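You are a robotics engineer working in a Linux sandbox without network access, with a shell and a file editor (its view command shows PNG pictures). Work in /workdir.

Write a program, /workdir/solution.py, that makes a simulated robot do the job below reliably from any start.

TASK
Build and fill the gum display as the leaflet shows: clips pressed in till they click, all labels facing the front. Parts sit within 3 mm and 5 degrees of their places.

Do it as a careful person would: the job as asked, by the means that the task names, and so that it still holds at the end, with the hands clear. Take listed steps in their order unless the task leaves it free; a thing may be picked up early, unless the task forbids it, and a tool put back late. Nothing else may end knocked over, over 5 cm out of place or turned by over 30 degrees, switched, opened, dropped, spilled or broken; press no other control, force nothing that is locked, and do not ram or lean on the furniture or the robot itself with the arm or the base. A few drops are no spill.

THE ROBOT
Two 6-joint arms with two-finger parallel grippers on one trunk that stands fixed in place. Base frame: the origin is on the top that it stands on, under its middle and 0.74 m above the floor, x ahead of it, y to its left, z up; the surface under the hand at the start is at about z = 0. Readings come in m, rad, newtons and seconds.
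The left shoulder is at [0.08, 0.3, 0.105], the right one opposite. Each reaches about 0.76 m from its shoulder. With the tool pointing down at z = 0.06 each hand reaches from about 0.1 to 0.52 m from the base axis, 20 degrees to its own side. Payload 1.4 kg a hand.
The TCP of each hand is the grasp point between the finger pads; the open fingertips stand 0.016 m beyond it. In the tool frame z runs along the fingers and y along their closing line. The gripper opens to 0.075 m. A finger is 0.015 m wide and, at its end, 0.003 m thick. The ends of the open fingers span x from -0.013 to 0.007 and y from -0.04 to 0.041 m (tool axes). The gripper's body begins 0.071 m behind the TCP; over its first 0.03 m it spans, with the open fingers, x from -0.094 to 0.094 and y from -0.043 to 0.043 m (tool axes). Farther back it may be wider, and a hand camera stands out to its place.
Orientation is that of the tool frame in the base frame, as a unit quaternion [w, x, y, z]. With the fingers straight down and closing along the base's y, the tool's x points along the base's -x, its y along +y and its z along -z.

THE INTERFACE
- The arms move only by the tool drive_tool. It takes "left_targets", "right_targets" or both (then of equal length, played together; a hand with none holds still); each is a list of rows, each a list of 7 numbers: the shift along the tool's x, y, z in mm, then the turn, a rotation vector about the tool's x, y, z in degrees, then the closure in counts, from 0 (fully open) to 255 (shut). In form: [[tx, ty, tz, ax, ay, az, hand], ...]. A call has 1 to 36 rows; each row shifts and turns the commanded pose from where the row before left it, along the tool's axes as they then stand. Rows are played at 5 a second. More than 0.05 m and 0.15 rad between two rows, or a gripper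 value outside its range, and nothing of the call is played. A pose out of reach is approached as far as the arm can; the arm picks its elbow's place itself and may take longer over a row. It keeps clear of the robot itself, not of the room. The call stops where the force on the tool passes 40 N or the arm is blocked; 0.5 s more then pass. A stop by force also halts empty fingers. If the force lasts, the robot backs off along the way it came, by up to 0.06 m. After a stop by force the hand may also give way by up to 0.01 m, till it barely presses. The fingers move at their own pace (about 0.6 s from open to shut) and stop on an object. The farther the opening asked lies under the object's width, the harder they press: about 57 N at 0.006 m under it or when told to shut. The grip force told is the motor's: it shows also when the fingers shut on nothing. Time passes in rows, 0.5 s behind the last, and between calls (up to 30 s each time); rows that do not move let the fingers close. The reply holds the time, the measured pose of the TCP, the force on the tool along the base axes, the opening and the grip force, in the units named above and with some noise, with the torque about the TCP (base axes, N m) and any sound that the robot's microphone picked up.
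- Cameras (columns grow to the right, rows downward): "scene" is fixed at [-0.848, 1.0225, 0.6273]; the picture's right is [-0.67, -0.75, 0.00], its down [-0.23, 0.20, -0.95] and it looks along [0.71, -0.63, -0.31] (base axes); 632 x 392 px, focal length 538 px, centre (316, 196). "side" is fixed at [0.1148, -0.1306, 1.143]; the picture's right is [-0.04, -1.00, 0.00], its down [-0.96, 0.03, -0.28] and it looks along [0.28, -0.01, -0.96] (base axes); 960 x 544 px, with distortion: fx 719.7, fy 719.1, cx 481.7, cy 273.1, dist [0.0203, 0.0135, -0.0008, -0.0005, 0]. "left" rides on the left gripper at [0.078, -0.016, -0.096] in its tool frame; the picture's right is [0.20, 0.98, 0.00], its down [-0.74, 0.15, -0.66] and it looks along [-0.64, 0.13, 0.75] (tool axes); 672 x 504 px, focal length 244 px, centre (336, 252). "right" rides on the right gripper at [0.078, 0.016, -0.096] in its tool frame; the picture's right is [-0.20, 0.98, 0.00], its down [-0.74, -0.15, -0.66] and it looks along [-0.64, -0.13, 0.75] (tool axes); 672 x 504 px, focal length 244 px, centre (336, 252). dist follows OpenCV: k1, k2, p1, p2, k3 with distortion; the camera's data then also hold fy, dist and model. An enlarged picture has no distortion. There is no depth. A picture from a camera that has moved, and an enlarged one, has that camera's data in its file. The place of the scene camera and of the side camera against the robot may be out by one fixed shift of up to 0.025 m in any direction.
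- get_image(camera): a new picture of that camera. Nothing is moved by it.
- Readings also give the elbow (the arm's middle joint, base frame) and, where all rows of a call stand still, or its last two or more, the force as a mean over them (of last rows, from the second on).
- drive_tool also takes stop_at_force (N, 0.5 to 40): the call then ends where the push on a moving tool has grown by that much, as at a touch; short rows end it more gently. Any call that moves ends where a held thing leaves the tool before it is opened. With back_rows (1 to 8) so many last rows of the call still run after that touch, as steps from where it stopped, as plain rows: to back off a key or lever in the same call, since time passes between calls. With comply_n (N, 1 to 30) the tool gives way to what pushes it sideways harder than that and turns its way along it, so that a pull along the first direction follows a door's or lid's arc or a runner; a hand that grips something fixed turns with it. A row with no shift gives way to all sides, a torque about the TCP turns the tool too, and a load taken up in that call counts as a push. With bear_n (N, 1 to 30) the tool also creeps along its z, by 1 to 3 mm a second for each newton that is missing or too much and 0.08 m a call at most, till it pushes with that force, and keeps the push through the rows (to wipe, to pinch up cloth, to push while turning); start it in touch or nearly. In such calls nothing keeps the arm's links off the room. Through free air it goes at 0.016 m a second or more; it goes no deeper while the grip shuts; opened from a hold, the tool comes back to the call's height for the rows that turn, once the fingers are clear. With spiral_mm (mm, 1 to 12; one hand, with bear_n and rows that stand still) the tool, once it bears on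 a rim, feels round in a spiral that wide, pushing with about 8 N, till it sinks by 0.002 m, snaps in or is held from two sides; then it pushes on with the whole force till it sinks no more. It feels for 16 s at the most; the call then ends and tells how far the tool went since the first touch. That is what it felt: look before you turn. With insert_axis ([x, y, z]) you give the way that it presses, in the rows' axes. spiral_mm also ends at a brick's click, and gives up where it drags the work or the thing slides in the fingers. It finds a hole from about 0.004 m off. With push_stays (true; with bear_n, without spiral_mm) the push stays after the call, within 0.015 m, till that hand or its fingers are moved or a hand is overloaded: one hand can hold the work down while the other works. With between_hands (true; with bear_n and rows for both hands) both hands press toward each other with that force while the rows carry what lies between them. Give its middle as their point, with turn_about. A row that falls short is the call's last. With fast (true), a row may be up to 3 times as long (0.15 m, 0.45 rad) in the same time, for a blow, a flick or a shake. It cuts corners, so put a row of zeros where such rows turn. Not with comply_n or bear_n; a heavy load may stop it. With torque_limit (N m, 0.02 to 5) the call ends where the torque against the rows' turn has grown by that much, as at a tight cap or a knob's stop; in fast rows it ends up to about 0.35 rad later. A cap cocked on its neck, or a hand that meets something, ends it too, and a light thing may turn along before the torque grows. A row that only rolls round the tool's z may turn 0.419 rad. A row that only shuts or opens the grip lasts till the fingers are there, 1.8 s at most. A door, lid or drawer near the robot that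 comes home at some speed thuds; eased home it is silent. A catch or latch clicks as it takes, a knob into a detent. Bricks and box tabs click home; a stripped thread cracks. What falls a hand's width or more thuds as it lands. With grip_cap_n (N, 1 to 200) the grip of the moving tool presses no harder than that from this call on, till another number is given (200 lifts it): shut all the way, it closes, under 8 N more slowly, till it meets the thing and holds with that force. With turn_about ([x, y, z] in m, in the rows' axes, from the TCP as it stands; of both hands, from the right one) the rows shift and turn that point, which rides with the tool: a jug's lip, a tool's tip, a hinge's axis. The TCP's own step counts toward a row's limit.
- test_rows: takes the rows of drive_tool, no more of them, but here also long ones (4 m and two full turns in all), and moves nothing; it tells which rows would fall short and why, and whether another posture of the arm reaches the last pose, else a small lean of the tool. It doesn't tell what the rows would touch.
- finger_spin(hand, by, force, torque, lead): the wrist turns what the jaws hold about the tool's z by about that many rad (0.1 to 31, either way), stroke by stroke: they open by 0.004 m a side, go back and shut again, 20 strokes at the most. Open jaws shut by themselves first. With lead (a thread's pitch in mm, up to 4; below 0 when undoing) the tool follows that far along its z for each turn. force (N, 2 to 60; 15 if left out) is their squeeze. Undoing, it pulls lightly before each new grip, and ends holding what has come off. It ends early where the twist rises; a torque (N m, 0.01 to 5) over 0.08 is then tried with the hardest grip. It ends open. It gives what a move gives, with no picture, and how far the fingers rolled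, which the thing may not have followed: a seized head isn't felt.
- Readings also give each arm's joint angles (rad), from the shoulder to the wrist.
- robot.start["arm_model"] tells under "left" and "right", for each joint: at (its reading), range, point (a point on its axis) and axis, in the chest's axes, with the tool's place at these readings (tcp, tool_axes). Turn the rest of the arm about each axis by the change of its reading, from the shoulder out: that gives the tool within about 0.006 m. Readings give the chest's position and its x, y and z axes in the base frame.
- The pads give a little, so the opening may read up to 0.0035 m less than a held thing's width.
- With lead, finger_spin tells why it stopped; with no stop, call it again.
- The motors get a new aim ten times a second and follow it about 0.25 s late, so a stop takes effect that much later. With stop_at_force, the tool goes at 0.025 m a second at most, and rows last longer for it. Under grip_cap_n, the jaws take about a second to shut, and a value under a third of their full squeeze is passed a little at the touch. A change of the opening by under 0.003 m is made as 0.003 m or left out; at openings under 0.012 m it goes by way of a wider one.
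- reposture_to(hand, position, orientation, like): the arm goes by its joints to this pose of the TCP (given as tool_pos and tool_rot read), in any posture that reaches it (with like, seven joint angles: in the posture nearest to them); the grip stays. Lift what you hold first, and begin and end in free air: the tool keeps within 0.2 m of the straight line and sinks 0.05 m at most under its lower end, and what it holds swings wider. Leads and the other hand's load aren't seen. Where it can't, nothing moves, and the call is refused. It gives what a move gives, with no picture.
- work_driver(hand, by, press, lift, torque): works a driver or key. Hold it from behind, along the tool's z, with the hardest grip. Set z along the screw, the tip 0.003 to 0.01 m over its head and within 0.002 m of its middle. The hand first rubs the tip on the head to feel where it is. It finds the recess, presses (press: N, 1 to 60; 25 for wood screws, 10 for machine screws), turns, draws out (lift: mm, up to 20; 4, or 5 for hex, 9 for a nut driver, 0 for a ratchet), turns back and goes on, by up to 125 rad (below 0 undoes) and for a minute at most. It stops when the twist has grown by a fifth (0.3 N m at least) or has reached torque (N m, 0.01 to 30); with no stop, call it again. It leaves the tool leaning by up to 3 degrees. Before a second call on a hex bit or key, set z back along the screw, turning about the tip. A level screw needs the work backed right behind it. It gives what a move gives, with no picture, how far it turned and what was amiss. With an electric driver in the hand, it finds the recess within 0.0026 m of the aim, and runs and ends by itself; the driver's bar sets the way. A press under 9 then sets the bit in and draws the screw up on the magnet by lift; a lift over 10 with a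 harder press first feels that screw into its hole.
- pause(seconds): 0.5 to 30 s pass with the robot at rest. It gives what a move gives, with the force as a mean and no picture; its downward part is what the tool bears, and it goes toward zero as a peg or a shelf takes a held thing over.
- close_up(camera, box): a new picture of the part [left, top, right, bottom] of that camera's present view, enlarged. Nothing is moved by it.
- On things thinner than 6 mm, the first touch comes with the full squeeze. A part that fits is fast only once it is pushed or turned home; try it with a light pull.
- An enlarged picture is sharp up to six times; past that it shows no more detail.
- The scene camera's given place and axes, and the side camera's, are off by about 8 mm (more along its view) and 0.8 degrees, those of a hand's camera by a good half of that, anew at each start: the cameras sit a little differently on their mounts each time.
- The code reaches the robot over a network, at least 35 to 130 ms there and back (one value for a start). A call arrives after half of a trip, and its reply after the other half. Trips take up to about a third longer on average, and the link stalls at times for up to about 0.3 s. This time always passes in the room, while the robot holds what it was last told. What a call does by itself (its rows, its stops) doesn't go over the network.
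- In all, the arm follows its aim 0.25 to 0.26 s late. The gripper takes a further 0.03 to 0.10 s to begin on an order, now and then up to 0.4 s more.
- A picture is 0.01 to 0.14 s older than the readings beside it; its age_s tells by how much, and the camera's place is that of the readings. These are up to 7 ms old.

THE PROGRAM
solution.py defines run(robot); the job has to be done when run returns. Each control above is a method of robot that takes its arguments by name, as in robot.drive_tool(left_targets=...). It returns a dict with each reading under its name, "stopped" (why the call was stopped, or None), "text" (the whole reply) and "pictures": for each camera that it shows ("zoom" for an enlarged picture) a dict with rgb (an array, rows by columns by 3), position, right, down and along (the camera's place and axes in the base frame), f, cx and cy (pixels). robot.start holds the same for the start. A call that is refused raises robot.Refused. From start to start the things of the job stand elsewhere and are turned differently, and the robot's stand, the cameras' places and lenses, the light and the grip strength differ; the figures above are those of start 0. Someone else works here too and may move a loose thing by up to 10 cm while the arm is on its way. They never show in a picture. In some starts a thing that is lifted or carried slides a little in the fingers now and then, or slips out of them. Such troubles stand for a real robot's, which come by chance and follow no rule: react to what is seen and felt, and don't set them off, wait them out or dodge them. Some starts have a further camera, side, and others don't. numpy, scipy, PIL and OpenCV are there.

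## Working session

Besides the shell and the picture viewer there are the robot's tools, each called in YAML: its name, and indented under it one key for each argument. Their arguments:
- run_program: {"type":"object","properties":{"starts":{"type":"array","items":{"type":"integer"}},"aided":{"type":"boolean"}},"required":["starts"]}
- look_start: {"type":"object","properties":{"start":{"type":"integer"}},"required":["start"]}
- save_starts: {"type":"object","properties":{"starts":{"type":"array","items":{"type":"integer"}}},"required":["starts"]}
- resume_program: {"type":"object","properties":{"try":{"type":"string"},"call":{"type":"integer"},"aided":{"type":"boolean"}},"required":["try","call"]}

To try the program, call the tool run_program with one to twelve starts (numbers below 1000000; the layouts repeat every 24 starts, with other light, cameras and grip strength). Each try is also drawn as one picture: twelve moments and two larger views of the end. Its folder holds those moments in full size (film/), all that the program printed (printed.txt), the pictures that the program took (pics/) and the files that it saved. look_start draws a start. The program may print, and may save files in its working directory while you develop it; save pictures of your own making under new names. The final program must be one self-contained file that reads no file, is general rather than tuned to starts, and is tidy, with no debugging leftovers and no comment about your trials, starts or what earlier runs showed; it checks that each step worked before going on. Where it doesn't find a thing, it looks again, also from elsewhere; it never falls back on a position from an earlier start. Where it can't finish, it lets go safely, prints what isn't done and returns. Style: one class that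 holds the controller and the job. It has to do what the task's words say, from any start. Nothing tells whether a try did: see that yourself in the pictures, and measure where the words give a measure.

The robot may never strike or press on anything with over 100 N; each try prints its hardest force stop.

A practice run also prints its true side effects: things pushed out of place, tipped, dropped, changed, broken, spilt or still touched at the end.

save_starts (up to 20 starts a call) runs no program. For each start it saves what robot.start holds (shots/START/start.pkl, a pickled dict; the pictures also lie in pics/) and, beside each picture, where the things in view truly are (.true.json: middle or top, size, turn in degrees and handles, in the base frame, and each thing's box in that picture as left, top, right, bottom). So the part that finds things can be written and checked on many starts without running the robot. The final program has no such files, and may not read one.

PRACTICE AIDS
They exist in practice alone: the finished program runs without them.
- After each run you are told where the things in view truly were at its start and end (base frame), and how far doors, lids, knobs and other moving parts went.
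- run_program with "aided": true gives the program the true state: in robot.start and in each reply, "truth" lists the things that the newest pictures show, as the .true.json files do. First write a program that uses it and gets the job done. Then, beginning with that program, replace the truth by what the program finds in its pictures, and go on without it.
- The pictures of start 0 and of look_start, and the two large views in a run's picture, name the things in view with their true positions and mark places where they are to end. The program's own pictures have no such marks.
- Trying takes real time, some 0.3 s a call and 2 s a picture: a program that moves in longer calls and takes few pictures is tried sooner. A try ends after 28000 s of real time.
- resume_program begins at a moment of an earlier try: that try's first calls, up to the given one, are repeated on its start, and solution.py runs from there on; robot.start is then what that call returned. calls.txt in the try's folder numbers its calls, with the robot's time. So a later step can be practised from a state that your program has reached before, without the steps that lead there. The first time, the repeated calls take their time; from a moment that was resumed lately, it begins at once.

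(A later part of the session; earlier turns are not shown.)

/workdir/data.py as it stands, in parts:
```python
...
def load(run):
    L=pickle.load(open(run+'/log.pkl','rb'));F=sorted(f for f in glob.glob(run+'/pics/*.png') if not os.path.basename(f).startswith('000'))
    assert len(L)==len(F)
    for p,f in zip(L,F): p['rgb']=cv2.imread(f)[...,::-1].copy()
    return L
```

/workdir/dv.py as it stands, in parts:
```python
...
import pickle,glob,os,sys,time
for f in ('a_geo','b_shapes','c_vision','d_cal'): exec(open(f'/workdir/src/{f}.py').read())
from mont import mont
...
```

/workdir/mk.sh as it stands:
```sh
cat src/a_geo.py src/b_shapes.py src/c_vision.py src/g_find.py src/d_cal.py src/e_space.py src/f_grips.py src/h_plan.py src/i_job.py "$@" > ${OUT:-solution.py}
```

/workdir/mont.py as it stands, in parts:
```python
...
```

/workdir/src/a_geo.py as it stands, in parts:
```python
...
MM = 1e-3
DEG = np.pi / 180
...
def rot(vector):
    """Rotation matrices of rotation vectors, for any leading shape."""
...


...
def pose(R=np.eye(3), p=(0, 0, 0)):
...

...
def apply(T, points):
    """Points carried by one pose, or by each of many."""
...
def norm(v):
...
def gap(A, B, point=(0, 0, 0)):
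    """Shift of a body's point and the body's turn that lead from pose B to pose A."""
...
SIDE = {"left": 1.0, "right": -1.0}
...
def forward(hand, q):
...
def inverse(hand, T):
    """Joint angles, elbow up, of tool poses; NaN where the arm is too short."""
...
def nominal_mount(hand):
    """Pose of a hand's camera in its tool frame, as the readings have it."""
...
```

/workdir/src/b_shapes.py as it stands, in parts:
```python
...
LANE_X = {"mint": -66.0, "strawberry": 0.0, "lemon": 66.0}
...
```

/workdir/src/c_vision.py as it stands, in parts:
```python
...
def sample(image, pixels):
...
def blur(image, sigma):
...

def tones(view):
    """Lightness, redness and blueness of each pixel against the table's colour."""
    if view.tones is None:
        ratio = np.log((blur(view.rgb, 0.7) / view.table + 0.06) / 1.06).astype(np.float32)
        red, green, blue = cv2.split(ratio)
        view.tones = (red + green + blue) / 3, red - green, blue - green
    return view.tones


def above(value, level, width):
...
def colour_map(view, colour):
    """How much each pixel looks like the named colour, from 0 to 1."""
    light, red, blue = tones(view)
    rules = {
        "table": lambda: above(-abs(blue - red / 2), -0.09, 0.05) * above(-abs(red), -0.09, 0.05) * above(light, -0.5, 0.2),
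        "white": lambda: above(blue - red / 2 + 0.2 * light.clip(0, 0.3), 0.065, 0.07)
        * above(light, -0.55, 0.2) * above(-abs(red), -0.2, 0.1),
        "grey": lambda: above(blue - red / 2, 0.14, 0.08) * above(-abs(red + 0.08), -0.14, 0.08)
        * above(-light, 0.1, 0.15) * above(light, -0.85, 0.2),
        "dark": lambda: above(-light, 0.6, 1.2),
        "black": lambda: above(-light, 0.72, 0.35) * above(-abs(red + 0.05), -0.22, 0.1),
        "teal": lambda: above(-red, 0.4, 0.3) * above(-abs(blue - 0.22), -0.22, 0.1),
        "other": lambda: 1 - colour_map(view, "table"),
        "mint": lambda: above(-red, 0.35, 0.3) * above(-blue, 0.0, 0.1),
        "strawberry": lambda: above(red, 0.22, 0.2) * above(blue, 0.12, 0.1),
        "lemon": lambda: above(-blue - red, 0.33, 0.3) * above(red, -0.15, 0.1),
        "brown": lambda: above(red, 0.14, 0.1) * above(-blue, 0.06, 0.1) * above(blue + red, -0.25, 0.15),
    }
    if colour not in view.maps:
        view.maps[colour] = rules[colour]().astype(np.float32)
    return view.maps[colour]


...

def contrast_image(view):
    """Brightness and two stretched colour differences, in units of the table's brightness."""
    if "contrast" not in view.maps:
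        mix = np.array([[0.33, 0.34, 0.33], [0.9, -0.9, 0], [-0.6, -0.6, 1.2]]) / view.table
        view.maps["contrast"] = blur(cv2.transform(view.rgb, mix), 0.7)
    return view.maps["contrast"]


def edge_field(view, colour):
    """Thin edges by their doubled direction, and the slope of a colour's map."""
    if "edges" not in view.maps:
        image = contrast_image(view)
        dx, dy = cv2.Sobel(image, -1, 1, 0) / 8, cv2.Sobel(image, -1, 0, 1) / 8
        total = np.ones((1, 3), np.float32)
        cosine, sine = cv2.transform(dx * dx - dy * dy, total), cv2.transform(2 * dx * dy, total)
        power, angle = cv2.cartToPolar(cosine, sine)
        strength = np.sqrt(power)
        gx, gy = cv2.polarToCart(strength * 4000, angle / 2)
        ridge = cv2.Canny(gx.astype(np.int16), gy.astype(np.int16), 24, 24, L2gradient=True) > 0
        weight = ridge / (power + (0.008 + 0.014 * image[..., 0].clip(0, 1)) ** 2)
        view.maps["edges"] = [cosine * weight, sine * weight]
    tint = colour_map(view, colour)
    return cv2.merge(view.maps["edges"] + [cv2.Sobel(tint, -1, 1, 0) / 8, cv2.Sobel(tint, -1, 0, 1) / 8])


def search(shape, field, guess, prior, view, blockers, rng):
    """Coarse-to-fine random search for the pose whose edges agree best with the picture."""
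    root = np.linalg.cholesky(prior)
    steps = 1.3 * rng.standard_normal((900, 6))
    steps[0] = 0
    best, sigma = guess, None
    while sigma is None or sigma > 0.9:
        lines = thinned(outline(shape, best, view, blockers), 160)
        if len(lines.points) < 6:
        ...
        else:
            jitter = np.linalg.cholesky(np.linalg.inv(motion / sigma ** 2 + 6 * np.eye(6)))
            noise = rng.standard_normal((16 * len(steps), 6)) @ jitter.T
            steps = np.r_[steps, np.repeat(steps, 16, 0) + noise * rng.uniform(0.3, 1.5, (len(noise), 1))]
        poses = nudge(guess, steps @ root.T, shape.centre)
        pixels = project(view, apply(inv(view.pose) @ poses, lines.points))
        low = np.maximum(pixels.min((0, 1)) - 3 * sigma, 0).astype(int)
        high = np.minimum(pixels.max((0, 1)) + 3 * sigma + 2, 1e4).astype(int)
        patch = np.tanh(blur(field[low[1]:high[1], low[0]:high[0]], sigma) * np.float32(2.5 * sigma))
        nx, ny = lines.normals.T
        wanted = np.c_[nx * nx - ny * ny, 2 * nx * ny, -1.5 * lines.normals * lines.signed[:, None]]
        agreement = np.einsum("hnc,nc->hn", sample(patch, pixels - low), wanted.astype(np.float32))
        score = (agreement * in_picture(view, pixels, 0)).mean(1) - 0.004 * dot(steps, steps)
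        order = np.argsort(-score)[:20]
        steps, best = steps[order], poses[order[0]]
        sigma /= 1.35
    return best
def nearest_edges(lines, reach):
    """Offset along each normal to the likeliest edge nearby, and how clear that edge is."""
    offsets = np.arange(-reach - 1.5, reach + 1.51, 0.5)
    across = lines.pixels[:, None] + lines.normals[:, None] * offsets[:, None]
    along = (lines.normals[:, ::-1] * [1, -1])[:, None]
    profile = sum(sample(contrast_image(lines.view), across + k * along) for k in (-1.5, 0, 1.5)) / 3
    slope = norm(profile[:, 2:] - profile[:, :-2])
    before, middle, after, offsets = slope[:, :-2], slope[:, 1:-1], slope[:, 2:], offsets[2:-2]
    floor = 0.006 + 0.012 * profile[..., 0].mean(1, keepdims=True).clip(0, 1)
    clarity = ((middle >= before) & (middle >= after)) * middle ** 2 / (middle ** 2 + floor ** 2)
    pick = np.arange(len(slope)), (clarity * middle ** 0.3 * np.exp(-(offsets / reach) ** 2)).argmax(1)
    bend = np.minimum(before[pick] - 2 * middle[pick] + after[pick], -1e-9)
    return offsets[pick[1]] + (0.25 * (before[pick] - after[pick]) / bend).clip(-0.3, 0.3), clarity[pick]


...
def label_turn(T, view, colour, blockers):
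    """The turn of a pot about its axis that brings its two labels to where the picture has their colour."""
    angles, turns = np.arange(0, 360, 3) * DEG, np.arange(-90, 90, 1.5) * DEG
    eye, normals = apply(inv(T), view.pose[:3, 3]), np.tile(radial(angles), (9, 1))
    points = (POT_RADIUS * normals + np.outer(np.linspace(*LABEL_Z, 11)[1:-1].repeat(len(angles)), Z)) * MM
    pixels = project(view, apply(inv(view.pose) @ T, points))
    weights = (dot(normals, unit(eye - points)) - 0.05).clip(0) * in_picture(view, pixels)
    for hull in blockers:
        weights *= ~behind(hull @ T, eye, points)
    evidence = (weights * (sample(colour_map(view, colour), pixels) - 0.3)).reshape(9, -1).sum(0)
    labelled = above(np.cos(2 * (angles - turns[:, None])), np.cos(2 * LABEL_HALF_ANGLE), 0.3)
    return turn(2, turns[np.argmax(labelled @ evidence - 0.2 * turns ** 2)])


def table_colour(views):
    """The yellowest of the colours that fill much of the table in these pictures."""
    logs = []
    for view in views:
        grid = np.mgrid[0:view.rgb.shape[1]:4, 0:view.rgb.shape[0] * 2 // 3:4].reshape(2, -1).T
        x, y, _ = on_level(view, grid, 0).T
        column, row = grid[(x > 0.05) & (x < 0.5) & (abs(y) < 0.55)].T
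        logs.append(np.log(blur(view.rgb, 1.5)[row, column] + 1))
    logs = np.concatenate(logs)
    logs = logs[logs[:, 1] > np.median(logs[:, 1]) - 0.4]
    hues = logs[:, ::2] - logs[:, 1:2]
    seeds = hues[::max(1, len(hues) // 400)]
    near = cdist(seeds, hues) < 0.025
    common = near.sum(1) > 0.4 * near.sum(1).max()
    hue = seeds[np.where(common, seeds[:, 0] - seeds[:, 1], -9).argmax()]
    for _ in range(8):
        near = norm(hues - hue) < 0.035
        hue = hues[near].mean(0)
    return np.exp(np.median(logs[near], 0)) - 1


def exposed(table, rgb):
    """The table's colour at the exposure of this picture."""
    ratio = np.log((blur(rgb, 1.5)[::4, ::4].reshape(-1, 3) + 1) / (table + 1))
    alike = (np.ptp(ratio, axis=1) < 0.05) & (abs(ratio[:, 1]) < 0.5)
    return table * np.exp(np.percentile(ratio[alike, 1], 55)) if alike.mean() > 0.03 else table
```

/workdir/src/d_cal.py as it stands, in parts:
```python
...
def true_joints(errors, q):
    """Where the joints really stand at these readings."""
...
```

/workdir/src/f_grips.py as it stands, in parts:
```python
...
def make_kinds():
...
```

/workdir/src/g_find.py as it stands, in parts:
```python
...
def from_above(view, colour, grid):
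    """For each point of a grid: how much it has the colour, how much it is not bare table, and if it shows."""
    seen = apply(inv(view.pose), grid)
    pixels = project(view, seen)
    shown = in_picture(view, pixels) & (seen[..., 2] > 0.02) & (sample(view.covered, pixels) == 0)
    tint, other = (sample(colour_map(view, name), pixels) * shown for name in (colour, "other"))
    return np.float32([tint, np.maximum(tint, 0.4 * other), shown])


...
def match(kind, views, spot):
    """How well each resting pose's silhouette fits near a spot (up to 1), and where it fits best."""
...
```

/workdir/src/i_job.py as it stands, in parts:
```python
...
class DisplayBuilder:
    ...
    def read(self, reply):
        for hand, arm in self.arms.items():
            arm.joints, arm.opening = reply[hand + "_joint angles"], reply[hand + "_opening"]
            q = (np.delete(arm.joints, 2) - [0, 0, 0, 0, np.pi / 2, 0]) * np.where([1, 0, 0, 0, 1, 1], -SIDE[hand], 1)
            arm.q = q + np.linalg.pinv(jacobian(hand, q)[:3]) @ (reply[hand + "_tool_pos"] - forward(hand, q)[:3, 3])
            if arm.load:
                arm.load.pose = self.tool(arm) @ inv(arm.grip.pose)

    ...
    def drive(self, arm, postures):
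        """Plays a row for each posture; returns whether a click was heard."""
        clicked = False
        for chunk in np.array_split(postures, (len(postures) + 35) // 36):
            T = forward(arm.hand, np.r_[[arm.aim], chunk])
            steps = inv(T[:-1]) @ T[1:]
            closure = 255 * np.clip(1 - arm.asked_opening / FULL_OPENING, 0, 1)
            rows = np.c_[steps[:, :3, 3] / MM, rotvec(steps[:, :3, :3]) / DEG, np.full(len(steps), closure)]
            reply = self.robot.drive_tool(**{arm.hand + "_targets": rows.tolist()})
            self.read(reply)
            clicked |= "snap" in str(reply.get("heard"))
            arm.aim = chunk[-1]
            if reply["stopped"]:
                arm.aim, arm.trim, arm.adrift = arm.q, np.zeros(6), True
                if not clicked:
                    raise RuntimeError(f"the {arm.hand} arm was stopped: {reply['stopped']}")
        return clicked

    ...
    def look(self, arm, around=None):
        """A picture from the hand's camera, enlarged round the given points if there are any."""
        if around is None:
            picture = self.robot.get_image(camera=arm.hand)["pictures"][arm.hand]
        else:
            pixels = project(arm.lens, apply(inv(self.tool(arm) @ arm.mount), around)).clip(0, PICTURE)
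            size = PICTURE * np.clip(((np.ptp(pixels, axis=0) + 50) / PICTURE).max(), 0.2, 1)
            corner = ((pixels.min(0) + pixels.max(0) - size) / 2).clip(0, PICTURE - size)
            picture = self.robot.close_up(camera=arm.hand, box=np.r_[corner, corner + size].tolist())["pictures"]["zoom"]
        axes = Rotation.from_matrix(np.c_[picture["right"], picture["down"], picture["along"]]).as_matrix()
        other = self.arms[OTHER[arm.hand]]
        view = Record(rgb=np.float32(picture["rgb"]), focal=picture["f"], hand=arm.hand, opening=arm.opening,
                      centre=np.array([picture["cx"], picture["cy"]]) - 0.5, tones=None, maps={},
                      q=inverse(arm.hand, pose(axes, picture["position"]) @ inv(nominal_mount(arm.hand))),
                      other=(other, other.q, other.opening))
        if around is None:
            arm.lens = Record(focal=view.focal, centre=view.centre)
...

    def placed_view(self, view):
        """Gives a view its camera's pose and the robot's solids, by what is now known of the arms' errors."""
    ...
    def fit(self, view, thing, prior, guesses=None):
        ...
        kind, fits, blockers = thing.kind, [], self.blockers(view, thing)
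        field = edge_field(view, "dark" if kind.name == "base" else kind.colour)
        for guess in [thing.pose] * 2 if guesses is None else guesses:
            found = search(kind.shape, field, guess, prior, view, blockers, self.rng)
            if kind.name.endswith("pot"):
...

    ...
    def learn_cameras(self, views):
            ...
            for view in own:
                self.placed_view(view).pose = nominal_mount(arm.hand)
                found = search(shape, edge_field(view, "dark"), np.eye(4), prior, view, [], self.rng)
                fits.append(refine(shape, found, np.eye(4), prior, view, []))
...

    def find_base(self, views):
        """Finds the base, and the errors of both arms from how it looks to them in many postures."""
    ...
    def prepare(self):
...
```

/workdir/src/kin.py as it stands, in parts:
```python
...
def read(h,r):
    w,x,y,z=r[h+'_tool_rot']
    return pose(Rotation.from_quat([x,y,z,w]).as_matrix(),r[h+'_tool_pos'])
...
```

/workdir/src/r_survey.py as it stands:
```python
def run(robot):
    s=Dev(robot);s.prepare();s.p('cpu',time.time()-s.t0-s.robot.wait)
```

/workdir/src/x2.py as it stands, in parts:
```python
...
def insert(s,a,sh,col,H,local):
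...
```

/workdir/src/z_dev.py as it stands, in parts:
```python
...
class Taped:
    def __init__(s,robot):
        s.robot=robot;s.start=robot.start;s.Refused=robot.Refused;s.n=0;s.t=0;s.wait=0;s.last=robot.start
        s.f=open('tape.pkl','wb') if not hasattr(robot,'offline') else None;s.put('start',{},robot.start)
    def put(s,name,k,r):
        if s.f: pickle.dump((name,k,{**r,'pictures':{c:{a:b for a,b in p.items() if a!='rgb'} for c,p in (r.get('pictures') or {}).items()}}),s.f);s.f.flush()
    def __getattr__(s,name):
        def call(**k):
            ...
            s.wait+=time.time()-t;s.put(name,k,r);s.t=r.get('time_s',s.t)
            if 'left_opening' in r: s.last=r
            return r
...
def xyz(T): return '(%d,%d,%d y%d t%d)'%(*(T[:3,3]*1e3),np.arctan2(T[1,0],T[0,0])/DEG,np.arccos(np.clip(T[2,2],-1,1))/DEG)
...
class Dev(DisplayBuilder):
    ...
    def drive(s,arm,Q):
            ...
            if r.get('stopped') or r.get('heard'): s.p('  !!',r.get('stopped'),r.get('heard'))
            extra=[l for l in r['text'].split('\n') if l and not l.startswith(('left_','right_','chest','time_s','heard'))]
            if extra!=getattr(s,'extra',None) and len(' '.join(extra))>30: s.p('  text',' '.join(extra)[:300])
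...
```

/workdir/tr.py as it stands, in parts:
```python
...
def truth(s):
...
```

```bash
cd /workdir && sed -i "s/if not hasattr(robot,'offline') else None/if getattr(robot,'offline',None) is not True else None/" src/z_dev.py && sed -i "s/if l and not l.startswith(('left_','right_','chest','time_s','heard'))/if l and not l.startswith(('left_','right_','chest','time_s','heard','left joints allow','right joints allow'))/" src/z_dev.py && cat > rp.py <<'EOF'
# offline replay helpers
import os,sys,glob,json,pickle,time
os.system('cd /workdir && OUT=/tmp/dev_%d.py sh mk.sh src/z_dev.py'%os.getpid())
exec(compile(open('/tmp/dev_%d.py'%os.getpid()).read(),'/tmp/dev_%d.py'%os.getpid(),'exec'))
from mont import mont
from tr import truth
def pic(f):
    p=json.load(open(f[:-4]+'.json'));p['rgb']=cv2.imread(f)[...,::-1].copy();return p
def tape(d):
    f=open(d+'/tape.pkl','rb');T=[]
    while True:
        try: T.append(pickle.load(f))
        except EOFError: return T
class Mock:
    """perfect kinematics, pictures in the order of a run"""
    offline=True
    class Refused(Exception): pass
    def __init__(s,d,start):
        s.files=[f for f in sorted(glob.glob(d+'/pics/*.png'),key=lambda f:int(os.path.basename(f).split('_')[0])) if '/000_' not in f] if d else []
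        s.start=pickle.load(open(f'/workdir/shots/{start}/start.pkl','rb'));s.r={k:v for k,v in s.start.items() if k!='pictures'};s.r['text']='';s.r['stopped']=None
        s.T={h:pose(Rotation.from_quat(np.roll(s.r[h+'_tool_rot'],-1)).as_matrix(),s.r[h+'_tool_pos']) for h in SIDE}
    def put(s,h):
        q=inverse(h,s.T[h]);s.r[h+'_tool_pos']=s.T[h][:3,3].copy()
        s.r[h+'_joint angles']=np.insert(q*np.where([1,0,0,0,1,1],-SIDE[h],1)+[0,0,0,0,np.pi/2,0],2,0).tolist();return dict(s.r)
    def drive_tool(s,**k):
        for h in SIDE:
            for r in k.get(h+'_targets',[]):
                assert norm(np.array(r[:3]))<=50 and norm(np.array(r[3:6]))*DEG<=.15,r
                s.T[h]=s.T[h]@pose(rot(np.array(r[3:6])*DEG),np.array(r[:3])*MM);s.r[h+'_opening']=(1-r[6]/255)*.075;s.r['time_s']+=.2
            s.put(h)
        s.r['time_s']+=.6
        return dict(s.r)
    def reposture_to(s,hand,position,orientation,like): s.T[hand]=pose(Rotation.from_quat(np.roll(orientation,-1)).as_matrix(),position);return s.put(hand)
    def get_image(s,camera): return {'pictures':{camera:pic(s.files.pop(0))}}
    def close_up(s,camera,box): return {'pictures':{'zoom':pic(s.files.pop(0))}}
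def scratch():
    os.makedirs('/tmp/scr%d'%os.getpid(),exist_ok=True);os.chdir('/tmp/scr%d'%os.getpid())
EOF
cat > t4.py <<'EOF'
exec(open('/workdir/rp.py').read())
scratch()
keep={}
c0=calibrate
def calibrate(arms,sightings,base):
    keep['s']=list(sightings);return c0(arms,sightings,base)
s=Dev(Mock('/workdir/runs/016_start0',0))
s.take_stock=lambda v:setattr(s,'things',[s.base])
s.prepare()
pickle.dump((s.arms,keep['s'],s.base.pose),open('/tmp/sight.pkl','wb'))
print(xyz(s.base.pose))
for a in s.arms.values(): print(a.errors, gap(a.fingers.pose,np.eye(4))*U, np.sqrt(np.diag(a.fingers.root@a.fingers.root.T))*U)
for g in keep['s']:
    a=s.arms[g.hand];F=forward(a.hand,true_joints(a.errors,g.q))@a.mount@g.seen
    print(g.hand,g.q,gap(F,s.base.pose)*U,'%.1f'%norm(g.weights@gap(F,s.base.pose)))
EOF
python t4.py
```

```text
(430,-178,0 y-77 t0)
[-0.6  -0.34  0.16 -0.71  0.03 -1.58  1.2   0.18  0.18  0.19 -0.02  0.01 -0.05  0.66 -0.37  0.42  0.66  1.29  0.78 -0.03] [-5.67  1.23  5.86  0.12  0.05  0.2 ] [0.31 0.31 0.35 0.14 0.2  0.17]
[-0.81  0.24 -0.26  1.28  0.28  1.12 -0.17  0.37  0.27 -0.36  0.01 -0.01  0.1   0.06 -0.81 -1.17  0.15 -0.89  0.03  0.36] [-1.69 -0.27 -3.33  0.2   0.31  0.23] [0.31 0.31 0.34 0.14 0.19 0.16]
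left [ 0.01 -0.19  1.49  1.46  0.6  -1.89] [-2.68  2.08 -9.6   0.82  0.03 -0.12] 10.1
left [-0.8  -0.2   1.5   1.45  0.5  -1.89] [ 0.75 -1.1   1.5  -0.28 -0.14 -0.17] 1.7
right [-0.8  -0.2   1.5   1.45 -0.6   1.9 ] [-1.89 -0.97 -2.16 -0.31  0.32  0.32] 4.6
right [-0.   -0.2   1.51  1.44 -0.6   1.9 ] [-0.24  2.41  0.08  0.12  0.12  0.25] 3.1
right [ 0.89 -0.2   1.5   1.45  0.58 -1.9 ] [ 0.55 -0.29  0.12 -0.08  0.23 -0.17] 1.4
left [-0.55  0.41  1.29  1.26  0.55 -1.18] [-2.37 -1.49 -2.51 -0.07  0.05 -0.2 ] 4.0
left [-0.9   0.17  1.37  0.98  0.13  2.01] [ 0.07 -0.93  0.39 -0.02  0.04 -0.02] 1.6
left [-1.32  0.73  0.47  1.33 -0.75  1.06] [0.46 1.45 1.06 0.05 0.49 0.23] 4.7
left [-0.84  0.84  0.39  1.32  0.06 -0.73] [-0.25 -0.31 -0.01 -0.12  0.08 -0.02] 1.3
left [-1.19  0.54  0.99  1.   -0.8  -1.9 ] [ 1.12  1.8   1.19 -0.    0.12  0.17] 3.6
right [-0.6   0.3   1.51  1.23 -1.05  0.67] [-0.64  0.71 -0.57 -0.07  0.    0.16] 2.2
right [ 1.03 -0.64  2.46  0.27  0.78 -1.61] [-1.02  1.39  0.65  0.23  0.35 -0.33] 6.5
right [ 0.83 -0.17  1.98  0.7   0.84  1.91] [ 0.93 -1.68  1.21  0.19  0.25 -0.34] 5.3
right [ 0.8   0.33  1.31  1.39  0.47 -0.41] [-0.04 -0.03  0.32  0.13  0.33 -0.07] 3.0
right [ 0.11  0.16  1.14  1.4  -0.37 -1.94] [0.1  0.16 0.35 0.16 0.25 0.06] 2.8
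```

```bash
cd /workdir && python - <<'EOF'
import re
s=open('src/z_dev.py').read()
s+='''    def find_base(s,views):
        global calibrate
        c0=calibrate
        def calibrate(arms,sightings,base):
            B=c0(arms,sightings,base);pickle.dump(({h:Record(hand=h,errors=a.errors,fingers=a.fingers,mount=a.mount,table=a.table) for h,a in arms.items()},sightings,B),open('sight.pkl','wb'));return B
        try: super().find_base(views)
        finally: calibrate=c0
'''
open('src/z_dev.py','w').write(s)
EOF
sh mk.sh src/z_dev.py src/r_survey.py
```

```text
(no output)
```

run_program:
  starts: [12,13,14,15,16,17,18,19,20,21,22,23]

```text
start 12: the simulator could not run this start; take another

start 13: the program ran to its end; ended at 160 s after 53 calls; force stops 0; side effects: none; picture: runs/017_start13/film.png
truly, at the start (base frame, m): display base middle [0.378, -0.059, 0.019], turned -97.0 degrees; mint gum pot middle [0.081, -0.432, 0.038], turned 52.0 degrees; mint gum pot middle [0.366, -0.236, 0.038], turned -174.0 degrees; strawberry gum pot middle [0.143, -0.131, 0.038], turned 89.0 degrees; strawberry gum pot middle [0.288, -0.357, 0.038], turned 22.0 degrees; lemon gum pot middle [0.216, -0.074, 0.038], turned 93.0 degrees; lemon gum pot middle [0.271, -0.266, 0.038], turned 36.0 degrees; header sign middle [0.247, -0.464, 0.089], turned 170.0 degrees; lane divider middle [0.13, 0.033, 0.005], turned 124.0 degrees; lane divider middle [0.172, 0.209, 0.005], turned 55.0 degrees; lane divider middle [0.229, 0.354, 0.005], turned 1.0 degrees; lane divider middle [0.369, 0.263, 0.005], turned 46.0 degrees; front rail middle [0.431, 0.407, 0.005], turned 16.0 degrees; pusher middle [0.365, 0.114, 0.012], turned -93.0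 degrees; mint price ticket middle [0.385, -0.347, 0.004], turned 130.0 degrees; pusher middle [0.459, 0.082, 0.012], turned 7.0 degrees
truly, at the end (base frame, m): display base middle [0.378, -0.059, 0.019], turned -97.0 degrees; mint gum pot middle [0.081, -0.432, 0.038], turned 52.0 degrees; mint gum pot middle [0.366, -0.236, 0.038], turned -174.0 degrees; strawberry gum pot middle [0.143, -0.131, 0.038], turned 89.0 degrees; strawberry gum pot middle [0.288, -0.357, 0.038], turned 22.0 degrees; lemon gum pot middle [0.216, -0.074, 0.038], turned 93.0 degrees; lemon gum pot middle [0.271, -0.266, 0.038], turned 36.0 degrees; header sign middle [0.247, -0.464, 0.089], turned 170.0 degrees; lane divider middle [0.13, 0.033, 0.005], turned 124.0 degrees; lane divider middle [0.172, 0.209, 0.005], turned 55.0 degrees; lane divider middle [0.229, 0.354, 0.005], turned 1.0 degrees; lane divider middle [0.369, 0.263, 0.005], turned 46.0 degrees; front rail middle [0.431, 0.407, 0.005], turned 16.0 degrees; pusher middle [0.365, 0.114, 0.012], turned -93.0 degrees; mint price ticket middle [0.385, -0.347, 0.004], turned 130.0 degrees; pusher middle [0.459, 0.082, 0.012], turned 7.0 degrees

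start 14: the simulator could not run this start; take another

start 15: the simulator could not run this start; take another

start 16: the simulator could not run this start; take another

start 17: the simulator could not run this start; take another

start 18: the simulator could not run this start; take another

start 19: the simulator could not run this start; take another

start 20: the program ran to its end; ended at 160 s after 53 calls; force stops 0; side effects: none; picture: runs/017_start20/film.png
truly, at the start (base frame, m): display base middle [0.356, -0.214, 0.019], turned -81.0 degrees; mint gum pot middle [0.438, -0.405, 0.038], turned 124.0 degrees; mint gum pot middle [0.476, -0.488, 0.038], turned 3.0 degrees; strawberry gum pot middle [0.313, -0.524, 0.038], turned 175.0 degrees; strawberry gum pot middle [0.228, -0.515, 0.038], turned -113.0 degrees; lemon gum pot middle [0.29, -0.414, 0.038], turned -75.0 degrees; lemon gum pot middle [0.524, -0.693, 0.038], turned 137.0 degrees; header sign middle [0.412, -0.622, 0.089], turned -169.0 degrees; lane divider middle [0.401, -0.005, 0.005], turned -103.0 degrees; lane divider middle [0.169, -0.227, 0.005], turned 43.0 degrees; lane divider middle [0.087, -0.098, 0.005], turned 116.0 degrees; lane divider middle [0.282, 0.018, 0.006], turned -176.0 degrees; front rail middle [0.363, 0.234, 0.005], turned 26.0 degrees; pusher middle [0.238, 0.084, 0.012], turned 29.0 degrees; mint price ticket middle [0.154, -0.357, 0.004], turned -171.0 degrees; pusher middle [0.121, 0.103, 0.012], turned -54.0 degrees
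truly, at the end (base frame, m): display base middle [0.356, -0.214, 0.019], turned -81.0 degrees; mint gum pot middle [0.438, -0.405, 0.038], turned 124.0 degrees; mint gum pot middle [0.476, -0.488, 0.038], turned 3.0 degrees; strawberry gum pot middle [0.313, -0.524, 0.038], turned 175.0 degrees; strawberry gum pot middle [0.228, -0.515, 0.038], turned -113.0 degrees; lemon gum pot middle [0.29, -0.414, 0.038], turned -75.0 degrees; lemon gum pot middle [0.524, -0.693, 0.038], turned 137.0 degrees; header sign middle [0.412, -0.622, 0.089], turned -169.0 degrees; lane divider middle [0.401, -0.005, 0.005], turned -103.0 degrees; lane divider middle [0.169, -0.227, 0.005], turned 43.0 degrees; lane divider middle [0.087, -0.098, 0.005], turned 116.0 degrees; lane divider middle [0.282, 0.018, 0.006], turned -176.0 degrees; front rail middle [0.363, 0.234, 0.005], turned 26.0 degrees; pusher middle [0.238, 0.084, 0.012], turned 29.0 degrees; mint price ticket middle [0.154, -0.357, 0.004], turned -171.0 degrees; pusher middle [0.121, 0.103, 0.012], turned -54.0 degrees

start 21: the program ran to its end; ended at 107 s after 53 calls; force stops 0; side effects: none; picture: runs/017_start21/film.png
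truly, at the start (base frame, m): display base middle [0.433, -0.206, 0.019], turned -75.0 degrees; mint gum pot middle [0.281, -0.302, 0.038], turned 136.0 degrees; mint gum pot middle [0.305, -0.393, 0.038], turned -107.0 degrees; strawberry gum pot middle [0.423, -0.516, 0.038], turned -97.0 degrees; strawberry gum pot middle [0.209, -0.54, 0.038], turned 5.0 degrees; lemon gum pot middle [0.48, -0.377, 0.038], turned 61.0 degrees; lemon gum pot middle [0.578, -0.71, 0.038], turned -137.0 degrees; header sign middle [0.494, -0.625, 0.089], turned -165.0 degrees; lane divider middle [0.198, -0.167, 0.005], turned 0.0 degrees; lane divider middle [0.186, -0.048, 0.02], turned -107.0 degrees; lane divider middle [0.559, 0.142, 0.005], turned -161.0 degrees; lane divider middle [0.319, 0.013, 0.005], turned -73.0 degrees; front rail middle [0.305, 0.268, 0.005], turned -56.0 degrees; pusher middle [0.466, 0.025, 0.012], turned -141.0 degrees; mint price ticket middle [0.465, -0.718, 0.004], turned -95.0 degrees; pusher middle [0.095, 0.049, 0.012], turned 65.0 degrees
truly, at the end (base frame, m): display base middle [0.433, -0.206, 0.019], turned -75.0 degrees; mint gum pot middle [0.281, -0.302, 0.038], turned 136.0 degrees; mint gum pot middle [0.305, -0.393, 0.038], turned -107.0 degrees; strawberry gum pot middle [0.423, -0.516, 0.038], turned -97.0 degrees; strawberry gum pot middle [0.209, -0.54, 0.038], turned 5.0 degrees; lemon gum pot middle [0.48, -0.377, 0.038], turned 61.0 degrees; lemon gum pot middle [0.578, -0.71, 0.038], turned -137.0 degrees; header sign middle [0.494, -0.625, 0.089], turned -165.0 degrees; lane divider middle [0.198, -0.167, 0.005], turned 0.0 degrees; lane divider middle [0.186, -0.048, 0.02], turned -107.0 degrees; lane divider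 middle [0.559, 0.142, 0.005], turned -161.0 degrees; lane divider middle [0.319, 0.013, 0.005], turned -73.0 degrees; front rail middle [0.305, 0.268, 0.005], turned -56.0 degrees; pusher middle [0.466, 0.025, 0.012], turned -141.0 degrees; mint price ticket middle [0.465, -0.718, 0.004], turned -95.0 degrees; pusher middle [0.095, 0.049, 0.012], turned 65.0 degrees

start 22: the simulator could not run this start; take another

start 23: the program ran to its end; ended at 110 s after 53 calls; force stops 0; side effects: none; picture: runs/017_start23/film.png
truly, at the start (base frame, m): display base middle [0.421, -0.222, 0.019], turned -84.0 degrees; mint gum pot middle [0.341, -0.423, 0.038], turned 51.0 degrees; mint gum pot middle [0.42, -0.491, 0.038], turned 5.0 degrees; strawberry gum pot middle [0.61, -0.733, 0.038], turned -45.0 degrees; strawberry gum pot middle [0.302, -0.544, 0.038], turned -135.0 degrees; lemon gum pot middle [0.252, -0.356, 0.038], turned -66.0 degrees; lemon gum pot middle [0.274, -0.64, 0.038], turned 113.0 degrees; header sign middle [0.436, -0.643, 0.089], turned -174.0 degrees; lane divider middle [0.259, -0.039, 0.005], turned -39.0 degrees; lane divider middle [0.228, -0.222, 0.005], turned -108.0 degrees; lane divider middle [0.506, 0.117, 0.005], turned 177.0 degrees; lane divider middle [0.381, 0.018, 0.005], turned 12.0 degrees; front rail middle [0.264, 0.207, 0.005], turned -170.0 degrees; pusher middle [0.464, -0.041, 0.012], turned -34.0 degrees; mint price ticket middle [0.522, -0.512, 0.004], turned 29.0 degrees; pusher middle [0.307, 0.081, 0.012], turned 172.0 degrees
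truly, at the end (base frame, m): display base middle [0.421, -0.222, 0.019], turned -84.0 degrees; mint gum pot middle [0.341, -0.423, 0.038], turned 51.0 degrees; mint gum pot middle [0.42, -0.491, 0.038], turned 5.0 degrees; strawberry gum pot middle [0.61, -0.733, 0.038], turned -45.0 degrees; strawberry gum pot middle [0.302, -0.544, 0.038], turned -135.0 degrees; lemon gum pot middle [0.252, -0.356, 0.038], turned -66.0 degrees; lemon gum pot middle [0.274, -0.64, 0.038], turned 113.0 degrees; header sign middle [0.436, -0.643, 0.089], turned -174.0 degrees; lane divider middle [0.259, -0.039, 0.005], turned -39.0 degrees; lane divider middle [0.228, -0.222, 0.005], turned -108.0 degrees; lane divider middle [0.506, 0.117, 0.005], turned 177.0 degrees; lane divider middle [0.381, 0.018, 0.005], turned 12.0 degrees; front rail middle [0.264, 0.207, 0.005], turned -170.0 degrees; pusher middle [0.464, -0.041, 0.012], turned -34.0 degrees; mint price ticket middle [0.522, -0.512, 0.004], turned 29.0 degrees; pusher middle [0.307, 0.081, 0.012], turned 172.0 degrees
```

```bash
cd /workdir; for d in runs/017_*; do echo $d $(ls $d | wc -l) $(tail -1 $d/log.txt 2>/dev/null | cut -c1-100); done; free -m; cat /sys/fs/cgroup/memory.events 2>/dev/null; dmesg 2>/dev/null | tail -5; ps aux --sort=-rss | head -5 | cut -c1-200
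```

```text
runs/017_start12 7 31 53s fit r base q0.81 [ 7.8 -2. 3.6 2.1 -0.7 -0.6] sd [0.2 0.2 0.4 0.4 0.3 0.1]
runs/017_start13 23 53 160s cpu 61.85551857948303
runs/017_start14 7 31 50s fit r base q0.86 [ -2.2 -3.1 2.2 0.9 5.7 -177. ] sd [0.1 0.2 0.4 0.3 0.3 0.1]
runs/017_start15 9 31 52s fit r sign q0.80 [ 2.6 -3.3 -0.2 0.3 1.7 0. ] sd [0.3 0.4 0.7 0.2 0.2 0.2]
runs/017_start16 9 31 50s fit l sign q0.74 [ 5.3 0.7 1.1 0.8 1.1 -7.8] sd [0.2 1.3 0.6 0.7 0.2 0.6]
runs/017_start17 8 31 52s fit l leaflet q0.88 [-14.6 -29.7 -6.4 2.5 -2.9 -1.8] sd [0.5 0.3 0.3 0.1 0.2 0.1]
runs/017_start18 5
runs/017_start19 9 31 52s fit r sign q0.77 [ 4.8 -5.8 -0.6 0.1 1.2 1.7] sd [0.1 0.2 0.7 0.2 0.2 0.1]
runs/017_start20 25 53 160s cpu 597.0993592739105
runs/017_start21 25 53 107s cpu 717.6572241783142
runs/017_start22 7 31 52s fit r leaflet q0.78 [-44. -36.3 -1. -1. -1. -1.4] sd [1. 1.3 0.9 0.6 0.7 0.4]
runs/017_start23 25 53 110s cpu 729.0350468158722
               total        used        free      shared  buff/cache   available
Mem:            3984         358        3525          13         320        3626
Swap:              0           0           0
USER       PID %CPU %MEM    VSZ   RSS TTY      STAT START   TIME COMMAND
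root         1  0.5  0.3  66700 14512 ?        S<Ll 20:53   0:30 /process_api --firecracker-init --addr 0.0.0.0:2024 --max-ws-buffer-size 32768 --block-local-connections --log-vsock-port 5002 --contro
agent    12682  0.0  0.1   7112  4236 ?        R    22:32   0:00 ps aux --sort=-rss
agent      621  0.0  0.0   6272  3512 ?        Ss   20:53   0:00 bash /dev/fd/3
```

```bash
cd /workdir && cat > ed.py <<'EOF'
def sub(f,*pairs):
    s=open('/workdir/src/'+f+'.py').read()
    for a,b in zip(pairs[::2],pairs[1::2]):
        assert s.count(a)==1,(f,s.count(a),a)
        s=s.replace(a,b)
    open('/workdir/src/'+f+'.py','w').write(s)
def setdef(f,new,after=None):
    """replace (or insert after another) a def by name"""
    import re
    s=open('/workdir/src/'+f+'.py').read();new=new.strip('\n')+'\n'
    ind,name=re.match(r'( *)def (\w+)',new).groups()
    def span(name):
        m=re.search(r'^'+ind+r'def '+name+r'\(.*\n(?:(?:\n)*'+ind+r' +\S.*\n)+',s,re.M);return m and m.span()
    if after: a=b=span(after)[1];new=('\n' if ind else '\n\n')+new
    else: a,b=span(name)
    open('/workdir/src/'+f+'.py','w').write(s[:a]+new+s[b:])
def deldef(f,name,ind=''):
    import re
    s=open('/workdir/src/'+f+'.py').read()
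    s,n=re.subn(r'^'+ind+r'def '+name+r'\(.*\n(?:(?:\n)*'+ind+r' +\S.*\n)+\n*','',s,flags=re.M);assert n==1
    open('/workdir/src/'+f+'.py','w').write(s)
EOF
python - <<'EOF'
from ed import *
setdef('c_vision','''
def tones(view):
    """Lightness, redness and blueness of each pixel against the table's colour."""
    ratio = np.log((blur(np.float32(view.rgb), 0.7) / np.float32(view.table) + 0.06) / 1.06)
    red, green, blue = cv2.split(ratio)
    return (red + green + blue) / 3, red - green, blue - green
''')
sub('c_vision','''    """How much each pixel looks like the named colour, from 0 to 1."""
''','''    """How much each pixel looks like the named colour, from 0 to 255."""
    if colour in view.maps:
        return view.maps[colour]
''','''"other": lambda: 1 - colour_map(view, "table"),''','''"other": lambda: 1 - rules["table"](),''',
'''    if colour not in view.maps:
        view.maps[colour] = rules[colour]().astype(np.float32)
''','''    view.maps[colour] = np.uint8(255 * rules[colour]())
''',
'sample(contrast_image(lines.view), across','sample(lines.view.contrast, across',
'sample(colour_map(view, colour), pixels) - 0.3','sample(colour_map(view, colour), pixels) / 255 - 0.3',
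'np.log(blur(view.rgb, 1.5)[row, column] + 1)','np.log(blur(np.float32(view.rgb), 1.5)[row, column] + 1)',
'blur(rgb, 1.5)[::4','blur(np.float32(rgb), 1.5)[::4',
'def search(shape, field, guess,','def search(shape, guess,','blur(field[low','blur(view.field[low')
deldef('c_vision','contrast_image')
setdef('c_vision','''
def with_edges(view, colour):
    """A copy of a view with what fits need: its contrasts, its thin edges and the slope of a colour's map."""
    mix = np.array([[0.33, 0.34, 0.33], [0.9, -0.9, 0], [-0.6, -0.6, 1.2]]) / view.table
    image = blur(cv2.transform(np.float32(view.rgb), mix), 0.7)
    dx, dy = cv2.Sobel(image, -1, 1, 0) / 8, cv2.Sobel(image, -1, 0, 1) / 8
    total = np.ones((1, 3), np.float32)
    cosine, sine = cv2.transform(dx * dx - dy * dy, total), cv2.transform(2 * dx * dy, total)
    power, angle = cv2.cartToPolar(cosine, sine)
    gx, gy = cv2.polarToCart(np.sqrt(power) * 4000, angle / 2)
    ridge = cv2.Canny(gx.astype(np.int16), gy.astype(np.int16), 24, 24, L2gradient=True) > 0
    weight = ridge / (power + (0.008 + 0.014 * image[..., 0].clip(0, 1)) ** 2)
    slopes = [cv2.Sobel(colour_map(view, colour), cv2.CV_32F, k, 1 - k, scale=1 / 8 / 255) for k in (1, 0)]
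    return Record(**vars(view), contrast=image, field=cv2.merge([cosine * weight, sine * weight, *slopes]))
''','edge_field')
deldef('c_vision','edge_field')
sub('g_find','pixels) * shown for name','pixels) * shown / 255 for name')
sub('i_job','rgb=np.float32(picture["rgb"])','rgb=np.uint8(picture["rgb"])','tones=None, ','',
'field = edge_field(view, "dark" if','view = with_edges(view, "dark" if','search(kind.shape, field, guess','search(kind.shape, guess',
'''                self.placed_view(view).pose = nominal_mount(arm.hand)
                found = search(shape, edge_field(view, "dark"), np.eye(4)''','''                view = with_edges(self.placed_view(view), "dark")
                view.pose = nominal_mount(arm.hand)
                found = search(shape, np.eye(4)''')
EOF
grep -n "edge_field\|contrast_image" src/[a-i]_*.py; cat runs/017_start{13,20,21,23}/log.txt | grep -v "fit " | cut -c1-200 | head -40
```

```text
31 51s stock 22 base(382,-73,0 y-99 t0) leaflet(510,-139,0 y-99 t0) carton(508,-618,0 y82 t0) carton(737,367,0 y75 t0) holder(230,-474,0 y165 t0) divider(377,236,7 y135 t99) divider(175,189,7 y142 t99
31 51s errors [-2.5   0.8  -1.56 -4.5   0.65  2.37] [-3.19  0.32 -0.54  2.36 -0.17 -1.25]
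53 160s stock 22 base(385,-72,0 y-99 t0) leaflet(519,-137,0 y-99 t0) carton(508,-618,0 y82 t0) carton(744,367,0 y75 t0) holder(235,-474,0 y165 t0) divider(377,236,7 y135 t99) divider(178,191,7 y142 t9
53 160s errors [-2.69  0.69 -1.65 -4.84  0.13  2.29] [-2.51  0.4  -0.54  1.31  0.42 -0.5 ]
53 160s cpu 61.85551857948303
31 53s stock 23 base(350,-208,0 y-79 t0) leaflet(517,-186,0 y-79 t0) carton(533,360,0 y97 t0) carton(719,-626,0 y105 t0) holder(412,-612,0 y14 t0) sign(415,-616,4 y-168 t0) strawberry pot(314,-520,0 y
31 53s errors [ 0.13 -0.15  0.33  2.71 -1.78  1.36] [ 0.82  0.45 -0.9   1.26 -0.53 -0.7 ]
53 160s stock 23 base(353,-210,0 y-79 t0) leaflet(523,-190,0 y-79 t0) carton(533,360,0 y97 t0) carton(719,-636,0 y105 t0) holder(412,-619,0 y14 t0) sign(413,-619,4 y-168 t0) divider(296,25,7 y-82 t99)
53 160s errors [ 0.12  0.42 -0.25  2.52 -2.12  1.72] [ 0.63 -0.03 -0.13  0.57 -0.25 -0.57]
53 160s cpu 597.0993592739105
31 51s stock 22 base(431,-208,0 y-75 t0) leaflet(566,-166,0 y-79 t0) carton(562,352,0 y105 t0) carton(787,-636,0 y112 t0) holder(483,-632,0 y14 t0) sign(489,-631,4 y-166 t0) divider(175,-167,7 y90 t99
31 51s errors [-0.27 -0.13 -0.77  0.19  1.02  0.83] [-0.78  0.85 -1.62  2.15 -0.07 -2.  ]
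53 107s stock 22 base(433,-209,0 y-75 t0) leaflet(570,-172,0 y-78 t0) carton(559,349,0 y97 t0) carton(798,-636,0 y112 t0) holder(488,-634,0 y14 t0) sign(489,-633,4 y-166 t0) divider(179,-170,7 y90 t99
53 107s errors [-0.12 -0.3  -0.43 -0.4   0.95  1.29] [-0.45  0.42 -0.63  1.26  0.34 -1.71]
53 107s cpu 717.6572241783142
31 51s stock 23 base(416,-224,0 y-83 t0) leaflet(585,-198,0 y-81 t0) carton(633,303,0 y97 t0) carton(737,-682,0 y105 t0) holder(434,-650,0 y7 t0) sign(433,-648,4 y-173 t0) mint pot(336,-426,0 y0 t0) s
31 51s errors [-1.36  0.8  -1.9   1.31 -1.45  1.91] [ 0.07  1.46 -2.2   2.36  1.05 -2.47]
53 110s stock 23 base(419,-223,0 y-83 t0) leaflet(587,-197,0 y-81 t0) carton(644,313,0 y97 t0) carton(744,-690,0 y97 t0) holder(429,-652,0 y7 t0) sign(434,-648,4 y-173 t0) divider(240,-24,7 y52 t99) l
53 110s errors [-0.61  0.62 -1.12  0.6  -1.14  3.03] [ 0.49  0.33 -0.37  1.18  1.42 -2.06]
53 110s cpu 729.0350468158722
```

```bash
cd /workdir && cat > ck.py <<'EOF'
# stock vs truth
exec(open('/workdir/rp.py').read())
K=make_kinds()
N={'display base':'base','header sign':'sign','lane divider':'divider','front rail':'rail','pusher':'pusher','mint price ticket':'mint ticket',**{f+' gum pot':f+' pot' for f in LANE_X}}
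for d in sys.argv[1:]:
    if not os.path.exists(d+'/stock0.pkl'): continue
    s=int(d.split('start')[1]);S=pickle.load(open(d+'/stock0.pkl','rb'));out=[]
    for t in truth(s%24):
        n=N.get(t['name'],t['name']);c=[(apply(T,K[m].shape.centre)-t['centre'])*1e3 for m,T in S if m==n]
        e=min(c,key=norm) if c else None
        if e is None: out.append('NO '+n)
        elif n=='base': out.insert(0,'base %s'%e.round())
        elif norm(e)>15 or abs(e[2])>5: out.append('%s %s'%(n,e.round()))
    print(s,len(S),*out)
    arms,G,B=pickle.load(open(d+'/sight.pkl','rb'))
    for h,a in arms.items():
        E=np.array([gap(forward(h,true_joints(a.errors,g.q))@a.mount@g.seen,B)*U for g in G if g.hand==h][-5:]);print('   ',h,sum(g.hand==h for g in G),'mean',E.mean(0),'sd',E.std(0))
EOF
python ck.py runs/016_* runs/017_*
```

```text
0 23 base [-4. -9.  0.] sign [-14. -10.   0.] lemon pot [-20. -12.   0.] lemon pot [-12. -13.   0.] mint pot [-10. -12.   0.] mint ticket [-12. -13.   0.] strawberry pot [-12. -18.   0.]Traceback (most recent call last):
  File "/workdir/ck.py", line 15, in <module>
    arms,G,B=pickle.load(open(d+'/sight.pkl','rb'))
                         ~~~~^^^^^^^^^^^^^^^^^^^^^
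FileNotFoundError: [Errno 2] No such file or directory: 'runs/016_start0/sight.pkl'
```

```bash
cd /workdir && python ck.py runs/017_*; grep "^53.*stock" runs/017_start{13,21}/log.txt; python t5.py | head -12
```

```text
13 22 base [  8. -14.   0.] rail [ 34. -10.  -0.] NO sign divider [19. -2. -1.] divider [24. -6. -1.] divider [ 22. -12.  -1.] mint pot [315.  79. -15.] mint ticket [ -6. -18.   1.] pusher [ 15. -14.   0.] pusher [ 13. -17.   0.]
    left 8 mean [ 0.13 -1.08  0.74 -0.34  0.19 -0.05] sd [0.97 0.74 1.58 0.18 0.17 0.23]
    right 8 mean [-0.04  0.02  0.25  0.21  0.23  0.04] sd [0.94 0.66 0.94 0.05 0.12 0.18]
20 23 base [-3.  3.  0.] rail [-17.   4.  -0.]
    left 8 mean [ 0.02 -0.15  0.1  -0.1   0.18  0.01] sd [0.63 0.3  1.39 0.11 0.14 0.14]
    right 12 mean [-0.18  0.45  0.49  0.29  0.3   0.02] sd [0.22 0.47 0.42 0.2  0.1  0.17]
21 22 base [ 1. -3.  0.] rail [2. 6. 8.] lemon pot [-34. 250. -15.]
    left 8 mean [-0.34 -0.17  0.5  -0.16  0.33  0.05] sd [1.21 0.87 1.09 0.07 0.13 0.23]
    right 8 mean [-0.33  0.05  0.1   0.21  0.17 -0.01] sd [0.25 0.68 0.62 0.12 0.09 0.18]
23 23 base [-2. -2.  0.] pusher [ -1.  -1. -10.]
    left 7 mean [-0.18 -0.08 -0.06 -0.26  0.28 -0.04] sd [1.47 0.84 1.31 0.24 0.08 0.22]
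    right 10 mean [-0.36  0.46  0.49  0.37  0.3   0.05] sd [0.33 1.   0.75 0.34 0.08 0.24]
runs/017_start13/log.txt:53 160s stock 22 base(385,-72,0 y-99 t0) leaflet(519,-137,0 y-99 t0) carton(508,-618,0 y82 t0) carton(744,367,0 y75 t0) holder(235,-474,0 y165 t0) divider(377,236,7 y135 t99) divider(178,191,7 y142 t99) divider(151,17,7 y-149 t99) lemon pot(223,-81,0 y0 t0) strawberry pot(144,-134,0 y0 t0) mint pot(367,-250,0 y0 t0) divider(273,347,7 y-90 t99) pusher(408,100,12 y-90 t90) rail(468,384,8 y-165 t105) lemon pot(267,-275,0 y0 t0) strawberry pot(282,-369,0 y0 t0) mint ticket(368,-376,7 y-45 t99) pusher(577,281,12 y-14 t90) lemon ticket(170,-547,7 y105 t99) pusher(472,94,12 y0 t90) mint pot(428,-334,23 y-59 t90) strawberry ticket(229,-445,7 y-30 t99)
runs/017_start21/log.txt:53 107s stock 22 base(433,-209,0 y-75 t0) leaflet(570,-172,0 y-78 t0) carton(559,349,0 y97 t0) carton(798,-636,0 y112 t0) holder(488,-634,0 y14 t0) sign(489,-633,4 y-166 t0) divider(179,-170,7 y90 t99) strawberry pot(204,-546,0 y0 t0) divider(313,28,7 y14 t99) strawberry pot(418,-525,0 y0 t0) divider(579,144,7 y-75 t99) mint pot(279,-307,0 y0 t0) mint pot(301,-398,0 y0 t0) lemon pot(477,-382,0 y165 t0) strawberry ticket(185,-642,7 y-75 t99) rail(307,273,0 y119 t0) pusher(68,66,12 y59 t90) pusher(485,3,12 y-135 t90) divider(180,-46,0 y165 t0) pusher(365,-75,12 y150 t90) lemon pot(576,-441,23 y-59 t90) mint ticket(471,-727,7 y-90 t103)
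import 78 78 shared 42 0.4
init 89 89 shared 44 1.4
survey 103 104 shared 46 1.6
learn_cameras 246 185 shared 50 2.6
discover 334 334 shared 52 6.6
discover 334 334 shared 52 6.8
discover 445 445 shared 52 15.1
take_stock 445 445 shared 52 15.1
find_base 445 445 shared 53 19.1
discover 445 445 shared 53 20.0
discover 445 445 shared 53 20.2
discover 445 445 shared 53 28.6Traceback (most recent call last):
  File "/workdir/t5.py", line 11, in <module>
    s.prepare();m('prepared')
    ~~~~~~~~~^^
  File "/tmp/dev_12768.py", line 1776, in prepare
    self.take_stock(views)
    ~~~~~~~~~~~~~~~^^^^^^^
  File "/workdir/t5.py", line 8, in g
    def g(*a): r=f(*a);m(n);return r
                       ~^^^
  File "/workdir/t5.py", line 2, in m
              ~~~~~^^^^^^^^^^^^^^^^^^^^^^^^^^^^^^^^^^^^^^^^^^^^^^^^^^^^^^^^^^^^^^^^^^^^^^^^^^^^^^^^^^^^^^^^^^^^^^^^^^^^^^^^^^^^^^^^^^^^^^^^^^^^^^^^^^^^^^^^^^^^^^^^^^^^^^^^^^^^^^^^^^^^^^^^^^^^^^^^^^^^^^^^^^^^^^^^^^^^^^^^^^^^^^^^^^^^^^
BrokenPipeError: [Errno 32] Broken pipe
Exception ignored on flushing sys.stdout:
BrokenPipeError: [Errno 32] Broken pipe
```

```bash
cd /workdir && grep -n '"table"' src/[a-i]_*.py | cut -c1-80; python - <<'EOF'
from ed import *
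sub('c_vision','''        "table": lambda: above(-abs(blue - red / 2), -0.09, 0.05) * above(-abs(red), -0.09, 0.05) * above(light, -0.5, 0.2),
''','''        "other": lambda: 1 - above(-abs(blue - red / 2), -0.09, 0.05) * above(-abs(red), -0.09, 0.05)
        * above(light, -0.5, 0.2),
''','''        "other": lambda: 1 - rules["table"](),
''','','0:view.rgb.shape[1]:4, 0:view.rgb.shape[0] * 2 // 3:4]','0:view.rgb.shape[1]:8, 0:view.rgb.shape[0] * 2 // 3:8]','len(hues) // 400','len(hues) // 250')
EOF
python t5.py 2>&1 | sed -n 1,14p; python mont.py v/a.png 3 0.8 runs/017_start13/pics/0[1-9]*_right.png
```

```text
src/c_vision.py:75:        "table": lambda: above(-abs(blue - red / 2), -0.09, 0
src/c_vision.py:83:        "other": lambda: 1 - rules["table"](),
import 78 78 shared 42 0.4
init 89 89 shared 44 1.4
survey 103 104 shared 46 1.6
learn_cameras 147 146 shared 50 2.5
discover 163 148 shared 52 6.1
discover 163 148 shared 52 6.4
discover 178 178 shared 52 14.3
take_stock 178 178 shared 52 14.3
find_base 199 175 shared 53 18.2
discover 199 195 shared 53 19.0
discover 199 195 shared 53 19.2
discover 199 195 shared 53 27.1
take_stock 199 195 shared 53 27.1
prepared 199 195 shared 53 27.1
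```

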